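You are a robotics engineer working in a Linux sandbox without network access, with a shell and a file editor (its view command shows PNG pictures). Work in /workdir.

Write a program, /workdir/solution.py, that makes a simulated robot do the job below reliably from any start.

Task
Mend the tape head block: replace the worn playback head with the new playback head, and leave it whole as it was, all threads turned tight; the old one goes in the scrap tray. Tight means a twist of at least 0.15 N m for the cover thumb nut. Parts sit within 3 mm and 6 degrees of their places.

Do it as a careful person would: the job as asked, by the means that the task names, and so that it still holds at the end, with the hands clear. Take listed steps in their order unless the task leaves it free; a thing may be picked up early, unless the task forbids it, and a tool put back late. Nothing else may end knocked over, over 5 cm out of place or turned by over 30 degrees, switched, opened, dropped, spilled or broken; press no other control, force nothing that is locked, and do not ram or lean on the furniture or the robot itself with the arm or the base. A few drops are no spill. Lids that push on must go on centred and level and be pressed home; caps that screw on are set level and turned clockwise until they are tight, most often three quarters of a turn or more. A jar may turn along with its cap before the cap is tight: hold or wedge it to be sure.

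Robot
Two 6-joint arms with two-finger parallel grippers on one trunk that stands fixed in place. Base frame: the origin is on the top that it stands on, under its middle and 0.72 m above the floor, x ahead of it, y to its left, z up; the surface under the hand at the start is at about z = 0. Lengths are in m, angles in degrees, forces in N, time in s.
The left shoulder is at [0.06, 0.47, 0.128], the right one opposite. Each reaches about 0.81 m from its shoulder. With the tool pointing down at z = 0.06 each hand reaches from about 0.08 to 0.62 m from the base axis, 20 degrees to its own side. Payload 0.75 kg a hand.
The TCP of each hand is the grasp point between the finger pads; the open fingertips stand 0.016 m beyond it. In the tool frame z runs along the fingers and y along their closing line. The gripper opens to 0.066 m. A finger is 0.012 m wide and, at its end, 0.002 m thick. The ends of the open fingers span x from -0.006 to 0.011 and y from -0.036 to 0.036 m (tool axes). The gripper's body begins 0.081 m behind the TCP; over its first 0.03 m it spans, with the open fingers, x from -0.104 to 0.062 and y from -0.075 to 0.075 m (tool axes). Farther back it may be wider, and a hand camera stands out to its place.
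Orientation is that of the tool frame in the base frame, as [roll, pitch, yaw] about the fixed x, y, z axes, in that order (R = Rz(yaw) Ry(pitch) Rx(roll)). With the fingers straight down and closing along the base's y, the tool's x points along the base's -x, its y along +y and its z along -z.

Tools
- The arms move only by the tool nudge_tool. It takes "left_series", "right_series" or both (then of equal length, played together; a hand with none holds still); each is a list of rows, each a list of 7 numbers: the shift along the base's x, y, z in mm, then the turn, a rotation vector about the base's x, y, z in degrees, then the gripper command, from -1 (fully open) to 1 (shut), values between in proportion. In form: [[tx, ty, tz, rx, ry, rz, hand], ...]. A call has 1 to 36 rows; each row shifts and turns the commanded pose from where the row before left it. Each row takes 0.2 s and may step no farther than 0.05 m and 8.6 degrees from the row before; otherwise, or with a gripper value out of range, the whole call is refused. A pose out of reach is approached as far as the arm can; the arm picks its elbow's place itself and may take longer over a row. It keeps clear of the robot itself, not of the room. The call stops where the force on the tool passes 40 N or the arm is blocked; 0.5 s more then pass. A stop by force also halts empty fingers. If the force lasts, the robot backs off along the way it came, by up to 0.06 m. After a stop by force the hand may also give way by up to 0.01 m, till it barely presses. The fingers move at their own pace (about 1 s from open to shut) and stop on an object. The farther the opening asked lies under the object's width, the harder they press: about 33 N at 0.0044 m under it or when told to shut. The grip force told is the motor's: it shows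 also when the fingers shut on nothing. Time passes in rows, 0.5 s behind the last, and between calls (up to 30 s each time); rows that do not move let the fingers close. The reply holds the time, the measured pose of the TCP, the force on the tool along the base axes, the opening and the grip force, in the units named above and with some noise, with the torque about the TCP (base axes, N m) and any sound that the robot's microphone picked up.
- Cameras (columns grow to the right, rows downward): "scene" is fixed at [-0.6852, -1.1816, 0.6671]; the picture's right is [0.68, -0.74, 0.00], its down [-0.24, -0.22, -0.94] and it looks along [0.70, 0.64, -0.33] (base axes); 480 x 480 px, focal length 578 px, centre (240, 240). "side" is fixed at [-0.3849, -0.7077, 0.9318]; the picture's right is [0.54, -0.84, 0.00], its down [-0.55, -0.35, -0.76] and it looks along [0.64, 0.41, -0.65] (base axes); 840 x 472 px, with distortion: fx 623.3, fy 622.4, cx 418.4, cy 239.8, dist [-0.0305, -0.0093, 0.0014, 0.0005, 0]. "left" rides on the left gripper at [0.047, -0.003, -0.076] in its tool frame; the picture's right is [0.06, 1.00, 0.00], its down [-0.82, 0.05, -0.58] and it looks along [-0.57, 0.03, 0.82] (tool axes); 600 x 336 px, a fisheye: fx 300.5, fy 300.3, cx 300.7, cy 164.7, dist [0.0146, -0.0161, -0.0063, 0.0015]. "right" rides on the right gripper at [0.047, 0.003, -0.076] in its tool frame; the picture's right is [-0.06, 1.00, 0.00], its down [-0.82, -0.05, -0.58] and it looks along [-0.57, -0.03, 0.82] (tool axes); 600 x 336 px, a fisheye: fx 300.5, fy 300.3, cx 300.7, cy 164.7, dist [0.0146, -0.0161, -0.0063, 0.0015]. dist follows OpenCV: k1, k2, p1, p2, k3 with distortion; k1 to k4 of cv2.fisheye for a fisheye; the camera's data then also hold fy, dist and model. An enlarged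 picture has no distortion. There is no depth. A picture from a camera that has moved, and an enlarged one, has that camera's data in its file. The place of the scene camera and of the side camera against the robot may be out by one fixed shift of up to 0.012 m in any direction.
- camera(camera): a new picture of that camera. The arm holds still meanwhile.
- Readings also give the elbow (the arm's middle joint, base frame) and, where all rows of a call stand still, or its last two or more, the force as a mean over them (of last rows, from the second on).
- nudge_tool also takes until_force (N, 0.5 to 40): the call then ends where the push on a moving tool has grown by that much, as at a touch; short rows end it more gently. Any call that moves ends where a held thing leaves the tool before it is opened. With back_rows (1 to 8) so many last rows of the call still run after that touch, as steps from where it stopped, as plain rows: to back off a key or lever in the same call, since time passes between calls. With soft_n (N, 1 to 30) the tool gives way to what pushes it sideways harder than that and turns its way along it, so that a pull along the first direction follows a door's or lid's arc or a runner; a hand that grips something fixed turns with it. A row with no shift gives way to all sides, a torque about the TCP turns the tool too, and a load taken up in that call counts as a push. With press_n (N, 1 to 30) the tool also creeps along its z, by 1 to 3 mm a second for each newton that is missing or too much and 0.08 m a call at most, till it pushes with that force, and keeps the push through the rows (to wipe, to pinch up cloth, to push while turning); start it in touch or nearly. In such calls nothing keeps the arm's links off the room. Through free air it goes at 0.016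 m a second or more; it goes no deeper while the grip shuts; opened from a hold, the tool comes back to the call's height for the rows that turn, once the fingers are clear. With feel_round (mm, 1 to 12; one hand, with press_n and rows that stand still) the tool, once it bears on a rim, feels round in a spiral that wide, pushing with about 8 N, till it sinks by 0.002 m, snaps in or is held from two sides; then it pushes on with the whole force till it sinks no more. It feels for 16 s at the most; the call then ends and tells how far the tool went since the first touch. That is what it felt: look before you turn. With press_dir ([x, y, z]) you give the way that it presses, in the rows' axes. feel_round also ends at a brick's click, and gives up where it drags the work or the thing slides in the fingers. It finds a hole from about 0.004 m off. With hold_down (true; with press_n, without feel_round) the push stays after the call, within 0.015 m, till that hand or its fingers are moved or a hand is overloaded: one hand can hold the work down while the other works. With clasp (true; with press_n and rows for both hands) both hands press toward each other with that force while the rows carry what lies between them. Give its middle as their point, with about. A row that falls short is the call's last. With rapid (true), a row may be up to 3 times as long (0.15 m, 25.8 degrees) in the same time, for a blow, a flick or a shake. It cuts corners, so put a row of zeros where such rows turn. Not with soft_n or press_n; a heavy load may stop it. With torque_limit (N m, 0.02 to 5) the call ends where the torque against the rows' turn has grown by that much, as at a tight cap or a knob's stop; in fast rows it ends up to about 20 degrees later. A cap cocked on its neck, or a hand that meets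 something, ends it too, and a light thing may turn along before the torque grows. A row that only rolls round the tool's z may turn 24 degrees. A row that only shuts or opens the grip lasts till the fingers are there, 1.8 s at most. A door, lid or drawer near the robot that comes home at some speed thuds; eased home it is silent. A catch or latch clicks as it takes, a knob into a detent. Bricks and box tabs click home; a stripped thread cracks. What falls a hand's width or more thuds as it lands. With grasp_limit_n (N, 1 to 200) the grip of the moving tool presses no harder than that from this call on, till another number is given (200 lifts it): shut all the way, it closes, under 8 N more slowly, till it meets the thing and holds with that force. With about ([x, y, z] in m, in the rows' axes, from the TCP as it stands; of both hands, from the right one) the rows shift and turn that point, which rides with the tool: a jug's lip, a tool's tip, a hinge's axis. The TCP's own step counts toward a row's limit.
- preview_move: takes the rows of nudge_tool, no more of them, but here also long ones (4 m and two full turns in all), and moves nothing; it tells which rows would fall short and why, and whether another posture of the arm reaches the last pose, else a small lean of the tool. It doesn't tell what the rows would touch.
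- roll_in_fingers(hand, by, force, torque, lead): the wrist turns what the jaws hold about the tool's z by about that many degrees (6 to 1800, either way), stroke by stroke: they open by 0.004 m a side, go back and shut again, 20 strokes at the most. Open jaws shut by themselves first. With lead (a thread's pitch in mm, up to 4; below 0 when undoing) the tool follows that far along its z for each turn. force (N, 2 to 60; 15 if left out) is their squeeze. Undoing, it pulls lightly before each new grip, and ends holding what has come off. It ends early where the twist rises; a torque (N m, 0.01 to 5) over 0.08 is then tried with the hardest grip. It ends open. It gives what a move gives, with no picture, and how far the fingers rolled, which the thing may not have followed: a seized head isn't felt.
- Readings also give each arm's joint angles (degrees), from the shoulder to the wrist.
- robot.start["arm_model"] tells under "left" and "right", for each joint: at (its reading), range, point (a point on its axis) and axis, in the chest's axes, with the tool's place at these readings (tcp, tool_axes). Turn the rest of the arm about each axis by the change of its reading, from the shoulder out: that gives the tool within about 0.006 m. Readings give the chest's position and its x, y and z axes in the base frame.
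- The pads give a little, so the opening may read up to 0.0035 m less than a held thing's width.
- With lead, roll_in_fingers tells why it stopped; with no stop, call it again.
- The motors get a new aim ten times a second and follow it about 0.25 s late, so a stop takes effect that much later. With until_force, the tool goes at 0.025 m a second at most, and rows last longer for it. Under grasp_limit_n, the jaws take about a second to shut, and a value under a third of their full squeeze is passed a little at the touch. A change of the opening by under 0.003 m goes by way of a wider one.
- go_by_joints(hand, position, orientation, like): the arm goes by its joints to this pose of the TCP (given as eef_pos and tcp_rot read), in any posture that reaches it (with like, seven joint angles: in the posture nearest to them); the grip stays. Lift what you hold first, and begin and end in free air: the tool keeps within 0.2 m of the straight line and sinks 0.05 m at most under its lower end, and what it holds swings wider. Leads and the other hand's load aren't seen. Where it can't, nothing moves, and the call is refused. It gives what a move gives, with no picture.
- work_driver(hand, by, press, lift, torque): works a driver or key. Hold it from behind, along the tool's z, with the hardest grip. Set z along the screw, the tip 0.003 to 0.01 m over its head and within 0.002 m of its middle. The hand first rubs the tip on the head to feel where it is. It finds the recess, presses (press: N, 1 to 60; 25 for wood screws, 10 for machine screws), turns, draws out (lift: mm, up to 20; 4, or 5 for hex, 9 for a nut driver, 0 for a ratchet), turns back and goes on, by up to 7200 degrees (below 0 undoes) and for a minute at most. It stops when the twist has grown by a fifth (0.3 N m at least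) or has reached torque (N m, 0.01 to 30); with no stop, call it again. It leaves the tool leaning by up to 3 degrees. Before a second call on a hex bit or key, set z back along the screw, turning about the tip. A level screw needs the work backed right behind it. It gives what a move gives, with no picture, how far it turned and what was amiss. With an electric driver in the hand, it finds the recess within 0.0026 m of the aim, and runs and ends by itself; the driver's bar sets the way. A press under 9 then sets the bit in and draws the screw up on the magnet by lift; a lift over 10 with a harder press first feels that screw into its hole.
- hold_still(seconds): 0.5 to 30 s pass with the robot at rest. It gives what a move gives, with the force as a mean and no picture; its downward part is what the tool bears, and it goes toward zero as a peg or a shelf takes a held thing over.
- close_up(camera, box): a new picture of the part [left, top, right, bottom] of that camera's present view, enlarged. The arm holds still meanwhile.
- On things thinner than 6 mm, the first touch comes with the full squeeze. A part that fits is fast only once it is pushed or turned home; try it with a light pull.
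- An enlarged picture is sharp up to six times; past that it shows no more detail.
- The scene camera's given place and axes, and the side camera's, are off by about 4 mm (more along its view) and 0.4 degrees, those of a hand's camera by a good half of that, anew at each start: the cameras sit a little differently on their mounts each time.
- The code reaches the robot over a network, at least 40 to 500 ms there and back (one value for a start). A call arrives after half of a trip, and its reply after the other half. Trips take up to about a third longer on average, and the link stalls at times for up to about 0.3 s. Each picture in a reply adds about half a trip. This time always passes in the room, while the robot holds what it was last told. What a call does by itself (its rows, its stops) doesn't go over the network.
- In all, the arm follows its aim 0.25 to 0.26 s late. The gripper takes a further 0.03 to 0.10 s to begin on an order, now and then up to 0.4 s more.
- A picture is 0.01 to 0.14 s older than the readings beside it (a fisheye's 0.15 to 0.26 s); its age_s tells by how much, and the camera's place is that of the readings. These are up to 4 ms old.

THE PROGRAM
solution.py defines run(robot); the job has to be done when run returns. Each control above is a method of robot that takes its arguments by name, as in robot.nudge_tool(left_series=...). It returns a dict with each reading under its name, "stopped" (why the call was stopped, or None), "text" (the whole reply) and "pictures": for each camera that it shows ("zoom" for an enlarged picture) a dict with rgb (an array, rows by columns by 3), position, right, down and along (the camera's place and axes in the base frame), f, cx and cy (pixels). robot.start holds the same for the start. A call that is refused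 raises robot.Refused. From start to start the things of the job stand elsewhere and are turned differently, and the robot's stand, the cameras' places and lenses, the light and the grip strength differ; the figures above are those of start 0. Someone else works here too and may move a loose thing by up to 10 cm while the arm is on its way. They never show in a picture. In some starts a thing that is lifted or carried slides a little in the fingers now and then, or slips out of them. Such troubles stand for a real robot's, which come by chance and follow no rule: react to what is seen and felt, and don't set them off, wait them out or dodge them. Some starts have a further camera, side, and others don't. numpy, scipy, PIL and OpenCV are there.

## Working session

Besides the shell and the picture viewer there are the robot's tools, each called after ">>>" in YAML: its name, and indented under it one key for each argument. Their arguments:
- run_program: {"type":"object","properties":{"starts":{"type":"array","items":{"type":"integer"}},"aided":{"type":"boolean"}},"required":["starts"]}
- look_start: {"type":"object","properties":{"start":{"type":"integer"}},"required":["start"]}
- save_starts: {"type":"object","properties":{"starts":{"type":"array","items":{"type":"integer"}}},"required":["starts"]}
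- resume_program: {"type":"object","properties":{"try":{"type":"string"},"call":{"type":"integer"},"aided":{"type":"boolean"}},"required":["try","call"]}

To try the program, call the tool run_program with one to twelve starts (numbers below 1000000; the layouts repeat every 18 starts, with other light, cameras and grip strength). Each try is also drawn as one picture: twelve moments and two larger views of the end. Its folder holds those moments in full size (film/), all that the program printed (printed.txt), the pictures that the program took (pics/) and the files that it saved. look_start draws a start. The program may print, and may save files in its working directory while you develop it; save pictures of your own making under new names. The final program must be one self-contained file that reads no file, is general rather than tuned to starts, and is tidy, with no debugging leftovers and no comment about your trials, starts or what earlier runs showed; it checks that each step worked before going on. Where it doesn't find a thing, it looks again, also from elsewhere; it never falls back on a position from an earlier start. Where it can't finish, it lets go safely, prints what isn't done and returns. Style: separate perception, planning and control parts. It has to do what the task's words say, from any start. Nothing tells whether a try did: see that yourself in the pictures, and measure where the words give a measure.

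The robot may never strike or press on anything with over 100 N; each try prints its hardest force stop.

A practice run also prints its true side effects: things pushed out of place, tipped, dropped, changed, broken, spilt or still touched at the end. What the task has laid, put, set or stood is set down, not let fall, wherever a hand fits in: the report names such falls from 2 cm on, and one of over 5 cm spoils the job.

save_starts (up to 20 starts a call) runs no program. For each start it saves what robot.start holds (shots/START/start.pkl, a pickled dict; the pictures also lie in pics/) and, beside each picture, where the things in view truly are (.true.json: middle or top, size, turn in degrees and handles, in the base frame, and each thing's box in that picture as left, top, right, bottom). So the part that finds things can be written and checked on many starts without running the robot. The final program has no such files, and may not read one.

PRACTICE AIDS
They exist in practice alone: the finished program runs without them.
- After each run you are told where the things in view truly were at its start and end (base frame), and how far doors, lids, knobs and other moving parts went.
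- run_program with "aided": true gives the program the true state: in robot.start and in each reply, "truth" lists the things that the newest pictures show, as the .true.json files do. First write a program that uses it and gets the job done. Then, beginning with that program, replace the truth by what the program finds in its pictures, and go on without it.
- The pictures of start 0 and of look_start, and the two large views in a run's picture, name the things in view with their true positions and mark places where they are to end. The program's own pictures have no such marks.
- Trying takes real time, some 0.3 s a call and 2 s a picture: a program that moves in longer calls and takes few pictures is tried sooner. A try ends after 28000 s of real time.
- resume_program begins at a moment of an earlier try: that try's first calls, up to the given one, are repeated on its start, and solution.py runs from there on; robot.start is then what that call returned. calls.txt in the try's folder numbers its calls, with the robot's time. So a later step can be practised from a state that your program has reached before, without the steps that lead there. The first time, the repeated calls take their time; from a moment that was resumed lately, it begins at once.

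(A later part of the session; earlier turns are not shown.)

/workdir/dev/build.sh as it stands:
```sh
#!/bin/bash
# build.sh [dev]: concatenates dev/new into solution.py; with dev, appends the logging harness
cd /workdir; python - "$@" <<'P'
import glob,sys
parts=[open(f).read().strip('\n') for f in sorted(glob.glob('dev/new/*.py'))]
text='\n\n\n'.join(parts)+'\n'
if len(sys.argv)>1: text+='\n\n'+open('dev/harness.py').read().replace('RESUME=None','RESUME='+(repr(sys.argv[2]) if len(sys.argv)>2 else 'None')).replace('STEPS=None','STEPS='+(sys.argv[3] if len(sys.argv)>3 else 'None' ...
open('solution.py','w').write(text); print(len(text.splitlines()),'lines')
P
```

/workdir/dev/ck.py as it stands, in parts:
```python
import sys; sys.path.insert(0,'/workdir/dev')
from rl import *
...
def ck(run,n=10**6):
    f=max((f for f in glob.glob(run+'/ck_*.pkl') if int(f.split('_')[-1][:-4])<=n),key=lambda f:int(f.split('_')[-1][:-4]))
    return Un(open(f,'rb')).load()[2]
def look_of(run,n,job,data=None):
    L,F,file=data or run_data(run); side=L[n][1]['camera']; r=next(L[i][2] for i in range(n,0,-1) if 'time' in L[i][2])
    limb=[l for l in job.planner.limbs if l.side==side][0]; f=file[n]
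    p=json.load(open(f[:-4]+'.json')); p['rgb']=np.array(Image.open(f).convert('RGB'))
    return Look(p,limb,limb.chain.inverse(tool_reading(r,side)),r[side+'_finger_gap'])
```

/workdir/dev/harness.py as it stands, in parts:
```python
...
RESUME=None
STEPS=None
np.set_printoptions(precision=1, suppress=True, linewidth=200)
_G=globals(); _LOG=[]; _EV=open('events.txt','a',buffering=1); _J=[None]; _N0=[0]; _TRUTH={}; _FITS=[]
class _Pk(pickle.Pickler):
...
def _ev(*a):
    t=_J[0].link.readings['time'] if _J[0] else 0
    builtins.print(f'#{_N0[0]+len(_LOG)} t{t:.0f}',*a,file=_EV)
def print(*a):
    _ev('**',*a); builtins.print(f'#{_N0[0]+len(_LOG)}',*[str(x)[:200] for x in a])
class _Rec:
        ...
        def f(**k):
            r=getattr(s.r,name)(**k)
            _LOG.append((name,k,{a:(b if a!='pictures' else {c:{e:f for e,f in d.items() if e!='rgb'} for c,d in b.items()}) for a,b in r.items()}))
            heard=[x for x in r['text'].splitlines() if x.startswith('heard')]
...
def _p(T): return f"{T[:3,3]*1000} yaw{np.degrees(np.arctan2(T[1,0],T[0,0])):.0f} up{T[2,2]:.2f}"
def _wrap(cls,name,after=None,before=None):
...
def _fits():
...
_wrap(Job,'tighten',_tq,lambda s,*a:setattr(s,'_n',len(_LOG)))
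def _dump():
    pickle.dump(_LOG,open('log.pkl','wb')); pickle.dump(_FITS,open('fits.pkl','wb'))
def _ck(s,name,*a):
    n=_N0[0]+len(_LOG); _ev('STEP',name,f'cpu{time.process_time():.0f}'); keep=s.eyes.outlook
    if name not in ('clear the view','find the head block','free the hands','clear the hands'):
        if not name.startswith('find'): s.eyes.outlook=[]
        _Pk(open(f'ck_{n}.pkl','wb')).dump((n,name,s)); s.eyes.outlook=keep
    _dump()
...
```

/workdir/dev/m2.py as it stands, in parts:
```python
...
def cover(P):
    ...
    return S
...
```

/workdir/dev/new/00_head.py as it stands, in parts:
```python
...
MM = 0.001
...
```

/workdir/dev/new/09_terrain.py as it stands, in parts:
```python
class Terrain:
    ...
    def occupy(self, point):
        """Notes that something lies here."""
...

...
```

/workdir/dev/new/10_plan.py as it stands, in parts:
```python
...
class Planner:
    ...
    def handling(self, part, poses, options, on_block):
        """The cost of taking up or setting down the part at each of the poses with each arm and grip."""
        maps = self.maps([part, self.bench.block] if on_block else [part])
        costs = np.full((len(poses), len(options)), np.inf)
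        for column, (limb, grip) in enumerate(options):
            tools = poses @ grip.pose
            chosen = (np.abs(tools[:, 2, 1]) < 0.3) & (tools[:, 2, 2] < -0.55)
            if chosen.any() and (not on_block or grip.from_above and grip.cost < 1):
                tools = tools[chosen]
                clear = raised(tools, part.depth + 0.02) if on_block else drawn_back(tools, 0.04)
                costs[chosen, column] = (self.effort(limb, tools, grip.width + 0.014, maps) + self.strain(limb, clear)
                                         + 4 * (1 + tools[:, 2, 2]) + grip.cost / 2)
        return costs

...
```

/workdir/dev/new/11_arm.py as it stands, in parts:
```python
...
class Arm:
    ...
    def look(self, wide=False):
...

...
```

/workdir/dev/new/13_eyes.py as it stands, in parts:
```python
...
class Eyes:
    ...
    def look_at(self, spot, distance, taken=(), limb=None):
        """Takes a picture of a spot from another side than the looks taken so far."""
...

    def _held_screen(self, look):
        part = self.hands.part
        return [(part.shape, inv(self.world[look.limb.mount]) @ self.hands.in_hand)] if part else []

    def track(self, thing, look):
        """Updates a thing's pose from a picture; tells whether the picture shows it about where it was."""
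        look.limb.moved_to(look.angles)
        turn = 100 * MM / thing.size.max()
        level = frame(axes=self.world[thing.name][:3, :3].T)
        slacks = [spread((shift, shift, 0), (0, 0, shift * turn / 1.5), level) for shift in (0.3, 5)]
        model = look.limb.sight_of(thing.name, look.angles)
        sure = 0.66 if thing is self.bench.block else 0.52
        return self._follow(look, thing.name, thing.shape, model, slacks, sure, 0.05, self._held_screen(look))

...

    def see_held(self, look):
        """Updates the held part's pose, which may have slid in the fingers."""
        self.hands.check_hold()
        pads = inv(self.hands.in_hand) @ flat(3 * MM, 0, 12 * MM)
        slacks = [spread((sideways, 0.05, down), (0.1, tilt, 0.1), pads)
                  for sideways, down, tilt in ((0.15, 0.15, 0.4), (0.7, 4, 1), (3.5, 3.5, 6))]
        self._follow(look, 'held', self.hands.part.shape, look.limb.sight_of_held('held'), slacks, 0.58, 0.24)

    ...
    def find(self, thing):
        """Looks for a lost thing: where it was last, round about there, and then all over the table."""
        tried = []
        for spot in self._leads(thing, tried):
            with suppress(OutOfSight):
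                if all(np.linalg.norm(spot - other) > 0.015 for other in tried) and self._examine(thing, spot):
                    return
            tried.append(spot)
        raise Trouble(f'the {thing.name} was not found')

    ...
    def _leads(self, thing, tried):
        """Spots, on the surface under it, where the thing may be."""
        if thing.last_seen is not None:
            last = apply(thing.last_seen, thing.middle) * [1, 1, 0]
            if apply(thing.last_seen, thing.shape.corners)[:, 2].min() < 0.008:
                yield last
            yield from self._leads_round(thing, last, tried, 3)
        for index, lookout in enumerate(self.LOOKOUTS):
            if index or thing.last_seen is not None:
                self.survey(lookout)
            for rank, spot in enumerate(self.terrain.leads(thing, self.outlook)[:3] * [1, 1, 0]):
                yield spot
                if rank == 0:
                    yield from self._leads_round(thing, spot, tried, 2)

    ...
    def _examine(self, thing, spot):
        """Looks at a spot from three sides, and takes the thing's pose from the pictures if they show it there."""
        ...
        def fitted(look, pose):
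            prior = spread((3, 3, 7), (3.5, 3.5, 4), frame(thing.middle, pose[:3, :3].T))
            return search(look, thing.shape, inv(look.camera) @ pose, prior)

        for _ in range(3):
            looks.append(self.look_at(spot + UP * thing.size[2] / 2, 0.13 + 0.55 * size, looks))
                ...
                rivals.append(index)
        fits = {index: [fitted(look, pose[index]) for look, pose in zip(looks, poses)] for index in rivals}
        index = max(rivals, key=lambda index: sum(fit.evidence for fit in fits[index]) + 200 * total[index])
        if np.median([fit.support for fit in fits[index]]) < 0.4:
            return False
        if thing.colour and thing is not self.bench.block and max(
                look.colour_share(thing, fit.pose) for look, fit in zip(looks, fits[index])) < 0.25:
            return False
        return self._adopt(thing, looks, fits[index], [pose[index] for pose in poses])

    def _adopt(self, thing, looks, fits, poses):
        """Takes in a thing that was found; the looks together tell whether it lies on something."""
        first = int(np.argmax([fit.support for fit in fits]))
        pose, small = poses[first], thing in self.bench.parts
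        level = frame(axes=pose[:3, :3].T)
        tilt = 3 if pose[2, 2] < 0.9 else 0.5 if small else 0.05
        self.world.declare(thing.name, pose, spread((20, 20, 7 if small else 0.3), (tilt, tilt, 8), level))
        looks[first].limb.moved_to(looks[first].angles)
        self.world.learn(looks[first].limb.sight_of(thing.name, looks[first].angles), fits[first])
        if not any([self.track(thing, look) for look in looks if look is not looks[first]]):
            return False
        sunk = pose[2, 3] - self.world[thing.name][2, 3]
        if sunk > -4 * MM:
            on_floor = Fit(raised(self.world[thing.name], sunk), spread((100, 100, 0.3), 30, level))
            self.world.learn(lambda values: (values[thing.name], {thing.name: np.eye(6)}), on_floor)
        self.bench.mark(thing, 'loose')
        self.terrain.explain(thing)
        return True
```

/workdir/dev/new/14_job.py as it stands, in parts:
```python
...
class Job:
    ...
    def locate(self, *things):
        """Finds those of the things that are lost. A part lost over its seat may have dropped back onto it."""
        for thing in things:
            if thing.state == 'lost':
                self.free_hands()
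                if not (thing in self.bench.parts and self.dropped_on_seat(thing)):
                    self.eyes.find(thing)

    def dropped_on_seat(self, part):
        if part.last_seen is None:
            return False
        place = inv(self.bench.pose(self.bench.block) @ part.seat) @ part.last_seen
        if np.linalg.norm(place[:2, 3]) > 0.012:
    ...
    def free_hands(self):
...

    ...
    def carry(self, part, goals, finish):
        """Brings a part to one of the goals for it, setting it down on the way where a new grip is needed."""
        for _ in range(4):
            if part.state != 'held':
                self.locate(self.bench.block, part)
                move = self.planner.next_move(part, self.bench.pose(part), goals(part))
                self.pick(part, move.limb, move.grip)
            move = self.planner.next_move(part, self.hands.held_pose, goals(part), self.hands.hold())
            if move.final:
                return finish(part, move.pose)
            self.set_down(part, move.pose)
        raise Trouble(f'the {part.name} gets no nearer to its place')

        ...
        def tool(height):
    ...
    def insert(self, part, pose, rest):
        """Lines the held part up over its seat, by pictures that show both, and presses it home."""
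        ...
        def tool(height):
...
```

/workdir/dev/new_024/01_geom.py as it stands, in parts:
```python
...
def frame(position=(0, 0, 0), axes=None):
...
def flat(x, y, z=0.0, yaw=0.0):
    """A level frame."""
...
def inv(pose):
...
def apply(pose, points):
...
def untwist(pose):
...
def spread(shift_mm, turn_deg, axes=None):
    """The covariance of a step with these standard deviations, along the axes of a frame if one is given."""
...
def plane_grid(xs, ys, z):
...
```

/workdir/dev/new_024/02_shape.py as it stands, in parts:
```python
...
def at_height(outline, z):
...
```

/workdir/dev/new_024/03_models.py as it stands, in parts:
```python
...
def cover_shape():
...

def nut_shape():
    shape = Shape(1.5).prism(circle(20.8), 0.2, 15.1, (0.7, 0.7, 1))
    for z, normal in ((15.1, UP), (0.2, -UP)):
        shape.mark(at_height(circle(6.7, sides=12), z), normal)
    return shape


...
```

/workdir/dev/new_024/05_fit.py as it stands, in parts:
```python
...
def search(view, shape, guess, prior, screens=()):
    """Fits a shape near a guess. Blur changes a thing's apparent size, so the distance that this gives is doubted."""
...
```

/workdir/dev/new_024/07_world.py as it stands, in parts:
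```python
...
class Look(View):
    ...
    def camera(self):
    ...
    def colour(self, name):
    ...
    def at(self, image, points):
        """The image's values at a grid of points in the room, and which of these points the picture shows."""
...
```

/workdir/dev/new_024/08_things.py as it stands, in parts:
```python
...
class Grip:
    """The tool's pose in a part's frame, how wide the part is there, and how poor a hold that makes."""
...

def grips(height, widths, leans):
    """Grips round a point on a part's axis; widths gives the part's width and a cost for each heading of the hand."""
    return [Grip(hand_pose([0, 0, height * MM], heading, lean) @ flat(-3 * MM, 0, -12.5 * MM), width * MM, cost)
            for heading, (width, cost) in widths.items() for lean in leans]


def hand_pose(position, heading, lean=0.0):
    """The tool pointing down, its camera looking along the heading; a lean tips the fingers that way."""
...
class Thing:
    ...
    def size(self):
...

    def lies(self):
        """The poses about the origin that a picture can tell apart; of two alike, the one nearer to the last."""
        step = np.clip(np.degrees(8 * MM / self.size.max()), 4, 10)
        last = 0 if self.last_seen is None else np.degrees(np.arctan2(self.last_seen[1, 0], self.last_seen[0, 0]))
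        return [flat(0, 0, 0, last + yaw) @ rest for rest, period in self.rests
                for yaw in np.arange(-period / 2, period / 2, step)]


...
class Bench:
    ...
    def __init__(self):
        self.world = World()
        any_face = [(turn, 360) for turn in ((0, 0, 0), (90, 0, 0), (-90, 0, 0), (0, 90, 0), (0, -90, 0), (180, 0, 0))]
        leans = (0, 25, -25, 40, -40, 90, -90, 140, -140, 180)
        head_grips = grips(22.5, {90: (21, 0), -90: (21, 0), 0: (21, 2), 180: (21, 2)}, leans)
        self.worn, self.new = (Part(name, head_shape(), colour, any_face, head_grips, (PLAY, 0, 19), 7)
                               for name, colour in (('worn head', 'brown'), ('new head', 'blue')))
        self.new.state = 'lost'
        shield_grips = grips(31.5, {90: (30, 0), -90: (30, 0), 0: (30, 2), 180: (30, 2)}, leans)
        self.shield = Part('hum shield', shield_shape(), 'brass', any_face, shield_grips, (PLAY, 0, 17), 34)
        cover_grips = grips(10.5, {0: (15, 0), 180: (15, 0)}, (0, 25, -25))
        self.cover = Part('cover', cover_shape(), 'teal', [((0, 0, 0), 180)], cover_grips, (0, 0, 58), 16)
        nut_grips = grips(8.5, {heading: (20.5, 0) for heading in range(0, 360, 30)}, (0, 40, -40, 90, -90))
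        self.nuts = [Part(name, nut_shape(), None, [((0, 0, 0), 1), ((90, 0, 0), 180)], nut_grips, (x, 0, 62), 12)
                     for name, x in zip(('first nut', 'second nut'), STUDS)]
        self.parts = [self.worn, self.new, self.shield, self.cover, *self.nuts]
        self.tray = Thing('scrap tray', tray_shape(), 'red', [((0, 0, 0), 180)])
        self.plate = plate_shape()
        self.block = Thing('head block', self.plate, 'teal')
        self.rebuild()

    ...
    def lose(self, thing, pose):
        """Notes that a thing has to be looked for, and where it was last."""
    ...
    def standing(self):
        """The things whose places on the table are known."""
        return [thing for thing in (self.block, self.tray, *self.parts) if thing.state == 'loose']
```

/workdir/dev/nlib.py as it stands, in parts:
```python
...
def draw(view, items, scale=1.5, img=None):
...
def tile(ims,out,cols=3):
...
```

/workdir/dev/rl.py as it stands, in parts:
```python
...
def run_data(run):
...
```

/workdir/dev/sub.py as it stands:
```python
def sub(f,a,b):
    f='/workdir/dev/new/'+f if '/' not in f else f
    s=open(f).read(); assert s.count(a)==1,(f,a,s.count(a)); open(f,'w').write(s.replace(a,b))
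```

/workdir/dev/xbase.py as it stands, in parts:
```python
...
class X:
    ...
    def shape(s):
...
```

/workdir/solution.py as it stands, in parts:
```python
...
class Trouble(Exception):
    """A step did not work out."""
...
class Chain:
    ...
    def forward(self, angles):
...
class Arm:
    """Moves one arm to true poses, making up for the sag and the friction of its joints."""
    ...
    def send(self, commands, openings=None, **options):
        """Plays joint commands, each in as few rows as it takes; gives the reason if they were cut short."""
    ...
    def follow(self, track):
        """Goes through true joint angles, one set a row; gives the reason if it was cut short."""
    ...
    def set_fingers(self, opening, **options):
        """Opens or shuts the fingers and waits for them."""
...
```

```bash
cd /workdir; df -h . | tail -1; cp -r dev/new dev/new_029; cat > /tmp/e1.py <<'E'
import sys; sys.path.insert(0,'/workdir/dev')
from sub import sub
# deeper grips
sub('08_things.py','''def grips(height, widths, leans):
    """Grips round a point on a part's axis; widths gives the part's width and a cost for each heading of the hand."""
    return [Grip(hand_pose([0, 0, height * MM], heading, lean) @ flat(-3 * MM, 0, -12.5 * MM), width * MM, cost)
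            for heading, (width, cost) in widths.items() for lean in leans]
''','''def grips(heights, widths, leans):
    """Grips round a point on a part's axis, at the first height from straight above and else at the second.

    The widths give the part's width and a cost for each heading of the hand.
    """
    pads = flat(-3 * MM, 0, -12.5 * MM)
    return [Grip(hand_pose([0, 0, heights[lean != 0] * MM], heading, lean) @ pads, width * MM, cost)
            for heading, (width, cost) in widths.items() for lean in leans]
''')
sub('08_things.py','grips(22.5, ','grips((18.5, 22.5), ')
sub('08_things.py','grips(31.5, ','grips((27.5, 31.5), ')
sub('08_things.py','grips(10.5, ','grips((8.5, 10.5), ')
sub('08_things.py','grips(8.5, ','grips((6, 8.5), ')
sub('08_things.py','''    def lies(self):''','''    def lowest(self, pose):
        return apply(pose, self.shape.corners)[:, 2].min()

    def lies(self):''')
sub('08_things.py','''        return [thing for thing in (self.block, self.tray, *self.parts) if thing.state == 'loose']
''','''        return [thing for thing in (self.block, self.tray, *self.parts) if thing.state == 'loose']

    def in_way_of(self, part):
        """The loose parts that one may have struck between where it was last and where it lies."""
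        ends = [pose[:2, 3] for pose in (part.last_seen, self.pose(part)) if pose is not None]
        return [other for other in self.parts if other is not part and other.state == 'loose'
                and np.linalg.norm(ends - self.pose(other)[:2, 3], axis=1).min() < part.size.max() / 2 + 0.04]
''')
sub('03_models.py','''def nut_shape():''','''def cover_probes():
    """Points with weights, above zero on the cover's paint and below zero round it and on its handle."""
    paint = plane_grid(np.linspace(-95, 95, 12), np.array([-19.0, 19.0]), 4).reshape(-1, 3)
    ends = [plane_grid(np.array([-x, x]), np.array([-10.0, 10.0]), 4).reshape(-1, 3) for x in (95, 105)]
    handle = plane_grid(np.linspace(-22, 22, 4), np.array([-3.0, 3.0]), 17.8).reshape(-1, 3)
    groups = (np.vstack([paint, ends[0]]), np.vstack([paint * [1, 1.5, 1], ends[1], handle]))
    return np.vstack([at_height(points * MM, sign / len(points)) for points, sign in zip(groups, (1, -1))])


def nut_shape():''')
open('/workdir/dev/new/05_fit.py','a').write('''

def fit_colour(looks, colour, probes, centre):
    """The pose near a centre, however tilted, in which a thing's probes best agree with its colour in all the looks.

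    Gives the agreement, up to 1, and the pose.
    """
    masks = [cv2.GaussianBlur(look.colour(colour), (0, 0), 2.5) - 0.5 for look in looks]
    random = np.random.default_rng(0)
    pool = np.append(centre, [0, 0, 0]) + random.normal(size=(12000, 6)) * [0.035, 0.035, 0.025, 30, 12, 180]
    for share in 0.75 ** np.arange(12):
        axes = Rotation.from_euler('xyz', pool[:, 3:], degrees=True).as_matrix()
        points = probes[:, :3] @ axes.transpose(0, 2, 1) + pool[:, None, :3]
        scores = np.mean([np.prod(look.at(mask, points), 0) @ probes[:, 3] for look, mask in zip(looks, masks)], 0)
        best, pose = pool[np.argsort(-scores)[:60]], frame(pool[scores.argmax(), :3], axes[scores.argmax()])
        jitter = share * random.normal(size=(50, 60, 6)) * [0.012, 0.012, 0.012, 15, 6, 8]
        pool = np.vstack([best, *(best + jitter)])
    return scores.max(), pose
''')
sub('10_plan.py','(np.abs(tools[:, 2, 1]) < 0.3)','(np.abs(tools[:, 2, 1]) < 0.8)')
sub('13_eyes.py','''    def _held_screen(self, look):
        part = self.hands.part
        return [(part.shape, inv(self.world[look.limb.mount]) @ self.hands.in_hand)] if part else []
''','''    def _screens(self, look, thing):
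        """The shapes that may hide a thing, with their poses in the camera's frame."""
        screens = [(other.shape, inv(look.camera) @ self.bench.pose(other))
                   for other in self.bench.standing() if other is not thing]
        if self.hands.part:
            screens.append((self.hands.part.shape, inv(self.world[look.limb.mount]) @ self.hands.in_hand))
        return screens
''')
sub('13_eyes.py','self._held_screen(look))','self._screens(look, thing))')
sub('13_eyes.py','''    def see_held(self, look):''','''    def review(self, part):
        """Looks whether a loose part is still in its place, and else leaves it to be searched for when it is needed."""
        pose = self.bench.pose(part)
        with suppress(OutOfSight):
            if self.track(part, self.look_at(apply(pose, part.middle), 0.16)):
                return
        self.terrain.occupy(pose[:3, 3])
        self.bench.lose(part, pose)

    def see_held(self, look):''')
sub('13_eyes.py','''        tried = []
        for spot in self._leads(thing, tried):
            with suppress(OutOfSight):
                if all(np.linalg.norm(spot - other) > 0.015 for other in tried) and self._examine(thing, spot):
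''','''        examine, tried = self._examine_cover if thing is self.bench.cover else self._examine, []
        for spot in self._leads(thing, tried):
            with suppress(OutOfSight):
                if all(np.linalg.norm(spot - other) > 0.015 for other in tried) and examine(thing, spot):
''')
sub('13_eyes.py','''            if apply(thing.last_seen, thing.shape.corners)[:, 2].min() < 0.008:''','''            if thing.lowest(thing.last_seen) < 0.008 or thing is self.bench.cover:''')
sub('13_eyes.py','''            return search(look, thing.shape, inv(look.camera) @ pose, prior)

''','''            return search(look, thing.shape, inv(look.camera) @ pose, prior, self._screens(look, thing))

''')
sub('13_eyes.py','''        return self._adopt(thing, looks, fits[index], [pose[index] for pose in poses])

    def _adopt(self, thing, looks, fits, poses):
        """Takes in a thing that was found; the looks together tell whether it lies on something."""
        first = int(np.argmax([fit.support for fit in fits]))
        pose, small = poses[first], thing in self.bench.parts
        level = frame(axes=pose[:3, :3].T)
        tilt = 3 if pose[2, 2] < 0.9 else 0.5 if small else 0.05
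''','''        return self._adopt(thing, looks, fits[index], [pose[index] for pose in poses], spot[2])

    def _examine_cover(self, cover, spot):
        """The same for the cover, which is long enough to lie aslant on other things."""
        looks, spot = [], np.append(spot[:2], 0.025)
        for _ in range(3):
            looks.append(self.look_at(spot, 0.24, looks))
            agreement, pose = fit_colour(looks, cover.colour, cover_probes(), spot)
            if agreement < 0.2:
                return False
            spot = pose[:3, 3]
        prior = spread(3, (5, 2, 2))
        fits = [search(look, cover.shape, inv(look.camera) @ pose, prior, self._screens(look, cover)) for look in looks]
        return np.median([fit.support for fit in fits]) > 0.4 and self._adopt(cover, looks, fits, [pose] * 3, 0.0)

    def _adopt(self, thing, looks, fits, poses, floor):
        """Takes in a thing that was found; the looks together tell whether it lies on the floor or on something."""
        first = int(np.argmax([fit.support for fit in fits]))
        pose, small = poses[first], thing in self.bench.parts
        level = frame(axes=pose[:3, :3].T)
        tilt = 4 if pose[2, 2] < 0.9 or thing is self.bench.cover else 0.5 if small else 0.05
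''')
sub('13_eyes.py','''        sunk = pose[2, 3] - self.world[thing.name][2, 3]
        if sunk > -4 * MM:
''','''        sunk = floor - thing.lowest(self.world[thing.name])
        if small and sunk > -4 * MM:
''')
sub('14_job.py','''        """Finds those of the things that are lost. A part lost over its seat may have dropped back onto it."""
        for thing in things:
            if thing.state == 'lost':
                self.free_hands()
                if not (thing in self.bench.parts and self.dropped_on_seat(thing)):
                    self.eyes.find(thing)

    def dropped_on_seat(self, part):
        if part.last_seen is None:
            return False
''','''        """Finds those of the things that are lost, and looks after what a part may have struck as it fell."""
        for thing in things:
            if thing.state != 'lost':
                continue
            self.free_hands()
            if thing not in self.bench.parts:
                self.eyes.find(thing)
            elif not self.dropped_on_seat(thing):
                self.eyes.find(thing)
                for other in self.bench.in_way_of(thing):
                    self.eyes.review(other)

    def dropped_on_seat(self, part):
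        """Tells whether a small part that was lost over its seat has dropped back onto it."""
        if part.last_seen is None or part is self.bench.cover:
            return False
''')
sub('14_job.py','''                self.locate(self.bench.block, part)
                move =''','''                self.locate(part, self.bench.block)
                move =''')
sub('14_job.py','''        self.locate(self.bench.block, part)
        if part in self.bench.nuts and''','''        self.locate(part, self.bench.block)
        if part in self.bench.nuts and''')
sub('14_job.py','''        self.locate(self.bench.block, part)
        if part.state == 'seated':''','''        self.locate(part, self.bench.block)
        if part.state == 'seated':''')
E
python3 /tmp/e1.py; grep -n "locate(" dev/new/14_job.py
cat > /tmp/t1.py <<'E'
import sys; sys.path.insert(0,'/workdir/dev')
from ck import *
ims=[]
for run,ns in (('029_start116',[167,169,171]),('029_start116',[165]),('029_start101',[179,175]),('029_start101',[179]),('024_start9',[347,349,351]),('029_start109',[321,323,325])):
    run='/workdir/runs/'+run; D=run_data(run)
    job=ck(run if '024' not in run else run,ns[0])
    looks=[look_of(run,n,job,D) for n in ns]
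    c=looks[0].camera; d=c[:3,:3]@[0,0,1]; 
    ray=(looks[0].limb.tool(looks[0].angles)[:3,:3])@[-0.37,0,0.93]; spot=c[:3,3]+ray*(0.025-c[2,3])/ray[2]
    t=time.time(); s,p=fit_colour(looks,'teal',cover_probes(),spot+[0.03,-0.02,0]); t=time.time()-t
    fits=[search(l,cover_shape(),inv(l.camera)@p,spread(3,(5,2,2))) for l in looks]
    print(run[-12:],round(s,2),p[:3,3]*1000,Rotation.from_matrix(p[:3,:3]).as_euler('xyz',degrees=True),round(t,1),[(round(f.support,2),(untwist(inv(p)@l.camera@f.pose)*([1000]*3+[57.3]*3)).round(1)) for f,l in zip(fits,looks)])
    ims+=[draw(l,[(cover_shape(),inv(l.camera)@p,(255,0,0)),(cover_shape(),f.pose,(0,255,0))],0.65) for l,f in zip(looks,fits)]
tile(ims,'/tmp/a.png',4)
E
python3 /tmp/t1.py
```

```text
/dev/vda        252G  7.6G   74G  10% /
68:        self.locate(self.bench.block)
73:    def locate(self, *things):
112:                self.locate(part, self.bench.block)
177:        self.locate(part, self.bench.block)
184:        self.locate(self.bench.block, tray, part)
188:            self.locate(part)
203:        self.locate(part, self.bench.block)
029_start116 0.87 [ 252.03 -108.24   -1.37] [  0.92   0.01 -88.59] 4.7 [(np.float64(0.71), array([ 0.6,  0.5,  0.2, -1.5,  0.3,  0. ])), (np.float64(0.83), array([ 0.1,  0. ,  0.7, -0.9,  0.2, -0.2])), (np.float64(0.88), array([ 0.6, -0.3,  0.5, -1.6,  0.1, -0.3]))]
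029_start116 0.89 [ 253.67 -107.08   -5.23] [  0.71   1.03 -88.69] 1.0 [(np.float64(0.73), array([-0. , -0.6,  2.2, -0.8, -0.1,  0.3]))]
029_start101 0.72 [197.42 -28.34  57.99] [ 0.32  1.33 79.88] 1.2 [(np.float64(0.79), array([-2.7, -0.1, -0.1, -0.4, -1. ,  1. ])), (np.float64(0.84), array([-1.9,  0.7,  0.8,  1.1, -1.5,  1.2]))]
029_start101 0.77 [206.43 -30.44  41.75] [-10.42  -3.76  82.52] 1.5 [(np.float64(0.6), array([ 0.7,  1.1,  1.3, -0.9,  2. , -0.1]))]
s/024_start9 0.16 [ 239.86 -137.24   18.53] [-39.53  -4.85  -9.64] 1.5 [(np.float64(0.06), array([-0.2,  0. ,  0.4,  0.3, -0.2,  0.3])), (np.float64(0.1), array([-0. ,  0.4,  0.1, -0.1, -0.2,  1.3])), (np.float64(0.09), array([-0. , -1.2,  0. , -0. ,  0.1, -1.2]))]
029_start109 0.85 [547.61 342.01  -1.59] [  4.12   0.93 -61.57] 2.8 [(np.float64(0.81), array([-1.7, -0.1,  1.6,  0. , -0.1, -0.3])), (np.float64(0.93), array([-0.7, -0.1,  1. , -3.9, -0.5, -0.2])), (np.float64(0.69), array([-0.5, -1. , -0.6, -2.2,  0.9, -0.6]))]
```

View /tmp/a.png

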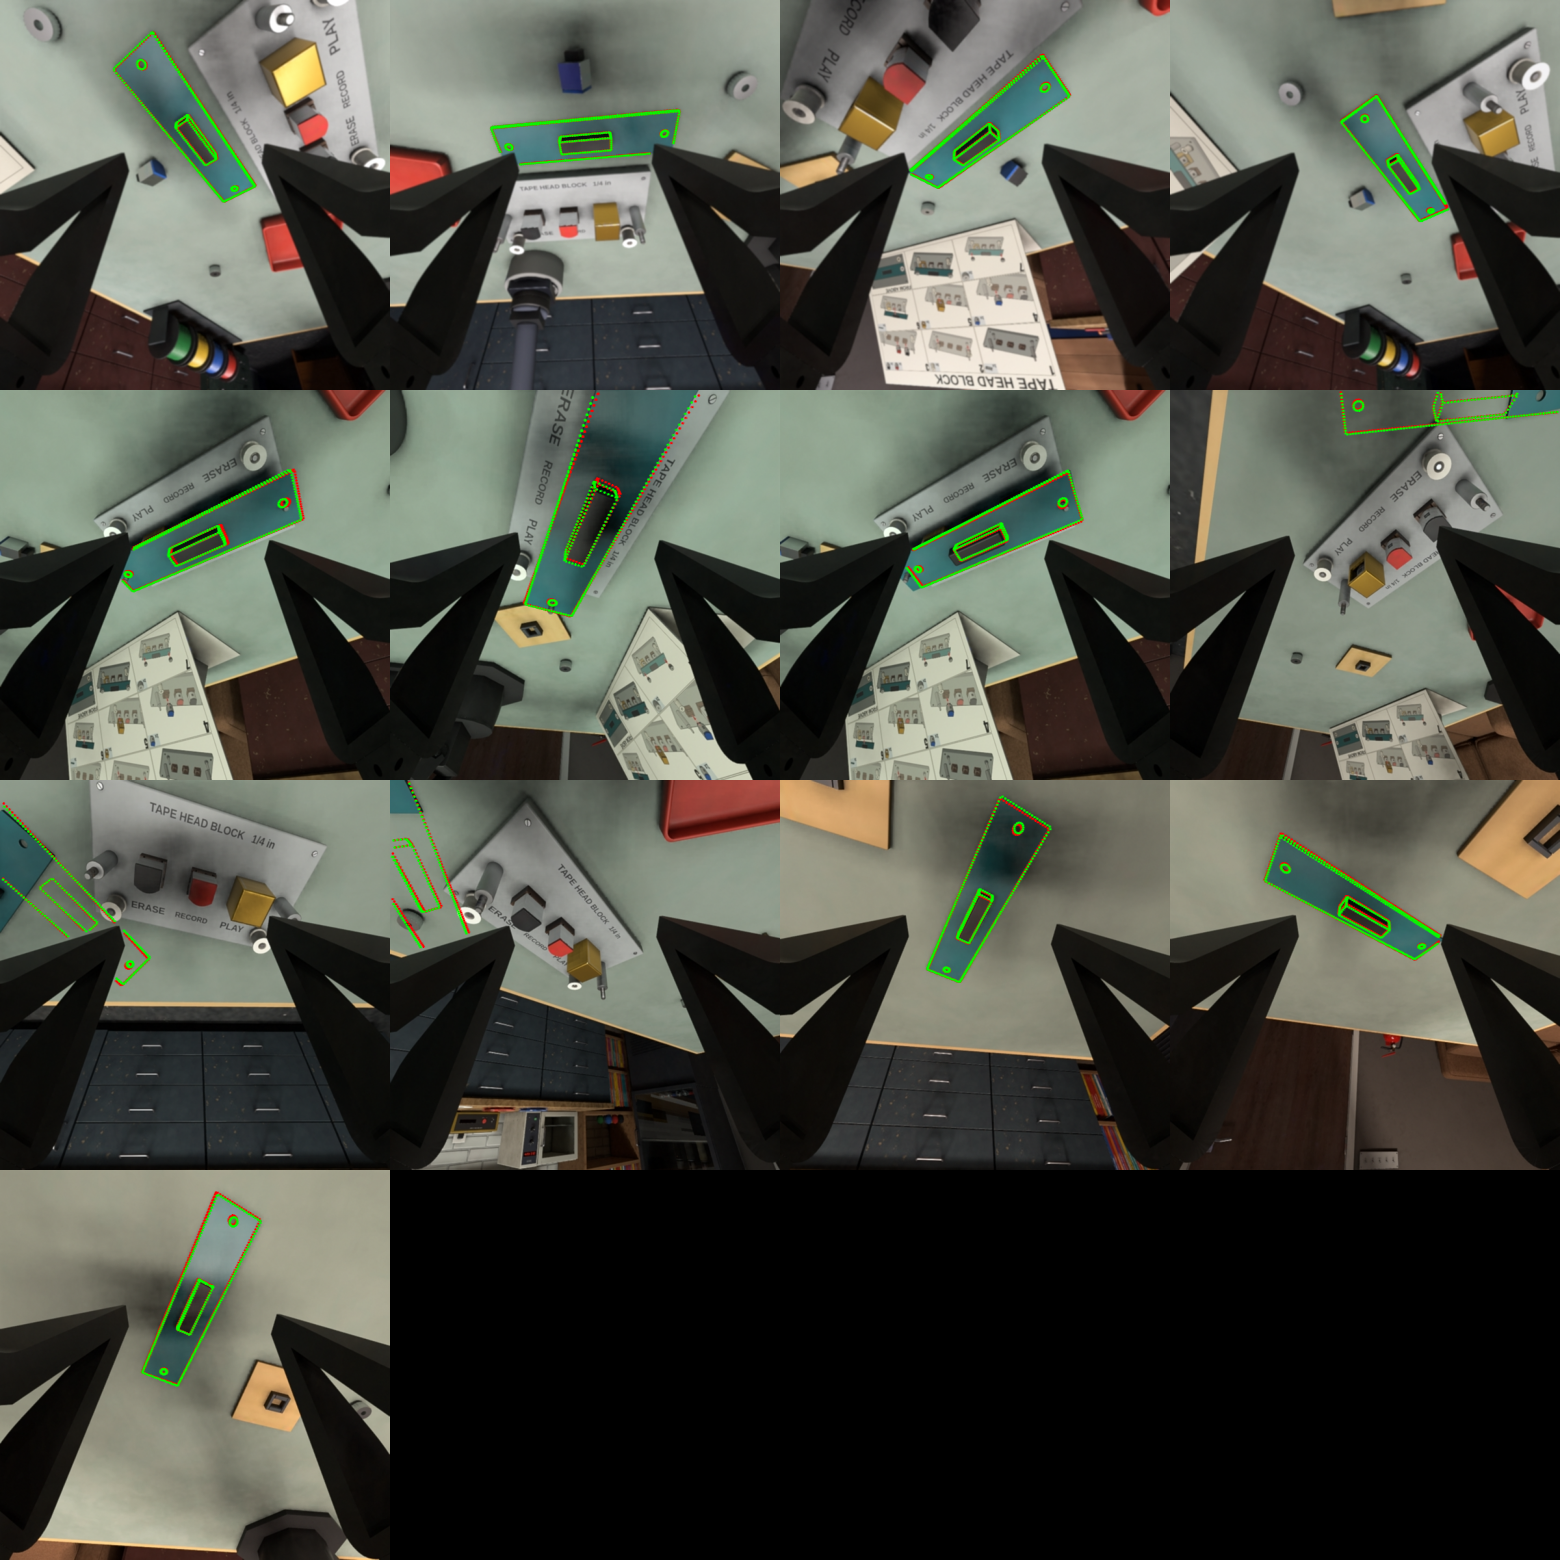

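```bash
cd /workdir; python3 - <<'E'
import sys; sys.path.insert(0,'/workdir/dev')
from sub import sub
sub('13_eyes.py','if agreement < 0.2:','if agreement < 0.1:')
H='/workdir/dev/harness.py'
sub(H,'STEPS=None\n','STEPS=None\nDROPS={}\n')
sub(H,'''def _dump():''','''_wrap(Eyes,'_examine_cover',lambda s,r,t,th,spot:_ev(' examine',th.name,spot*1000,r,_fits(),r and _p(s.world[th.name]),r and Rotation.from_matrix(s.world[th.name][:3,:3]).as_euler('xyz',degrees=True),f'cpu{t:.0f}'))
_wrap(Eyes,'review',lambda s,r,t,p:_ev(' review',p.name,p.state))
_fc=fit_colour
def fit_colour(*a):
    s,p=_fc(*a); _ev('  bycolour %.2f'%s,p[:3,3]*1000,Rotation.from_matrix(p[:3,:3]).as_euler('xyz',degrees=True)); return s,p
_swing=Arm.swing; _rng=[]; _dropped={}
def _dropping(s,track):
    h=_J[0].hands
    if not _rng: _rng.append(np.random.default_rng(int(time.time()*1e6)%2**32))
    if h.part and s is h.arm:
        key=h.part.name.split()[-1]; p,most=DROPS.get(key,(0,0))
        if _dropped.get((key,_STEP[0]),0)<most and _rng[0].random()<p:
            _dropped[key,_STEP[0]]=_dropped.get((key,_STEP[0]),0)+1
            k=int(_rng[0].integers(0,len(track))); send=s.send; s.goal=s.chain.forward(track[-1])
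            s.send=lambda c,**o: send(c,[0.0 if i<k else h.width+0.008 for i in range(len(c))])
            s.follow(track[:k+2]); del s.send
            s.set_fingers(0); raise Trouble(f'TEST DROP {h.part.name} row {k} of {len(track)} at {_p(h.held_pose)}')
    return _swing(s,track)
Arm.swing=_dropping; _STEP=['']
def _dump():''')
sub(H,"keep=s.eyes.outlook\n","keep=s.eyes.outlook; _STEP[0]=name\n")
B='/workdir/dev/build.sh'
sub(B,"import glob,sys","import glob,sys,os")
sub(B,".replace('RESUME=None'",".replace('DROPS={}','DROPS='+os.environ.get('DROPS','{}')).replace('RESUME=None'")
E
DROPS="{'cover':(0.8,3),'shield':(0.4,1),'head':(0.4,1),'nut':(0.25,1)}" dev/build.sh dev; awk 'length>120{print FILENAME": "FNR}' dev/new/*.py; python3 -c "import ast;ast.parse(open('solution.py').read())"
```

```text
2330 lines
```

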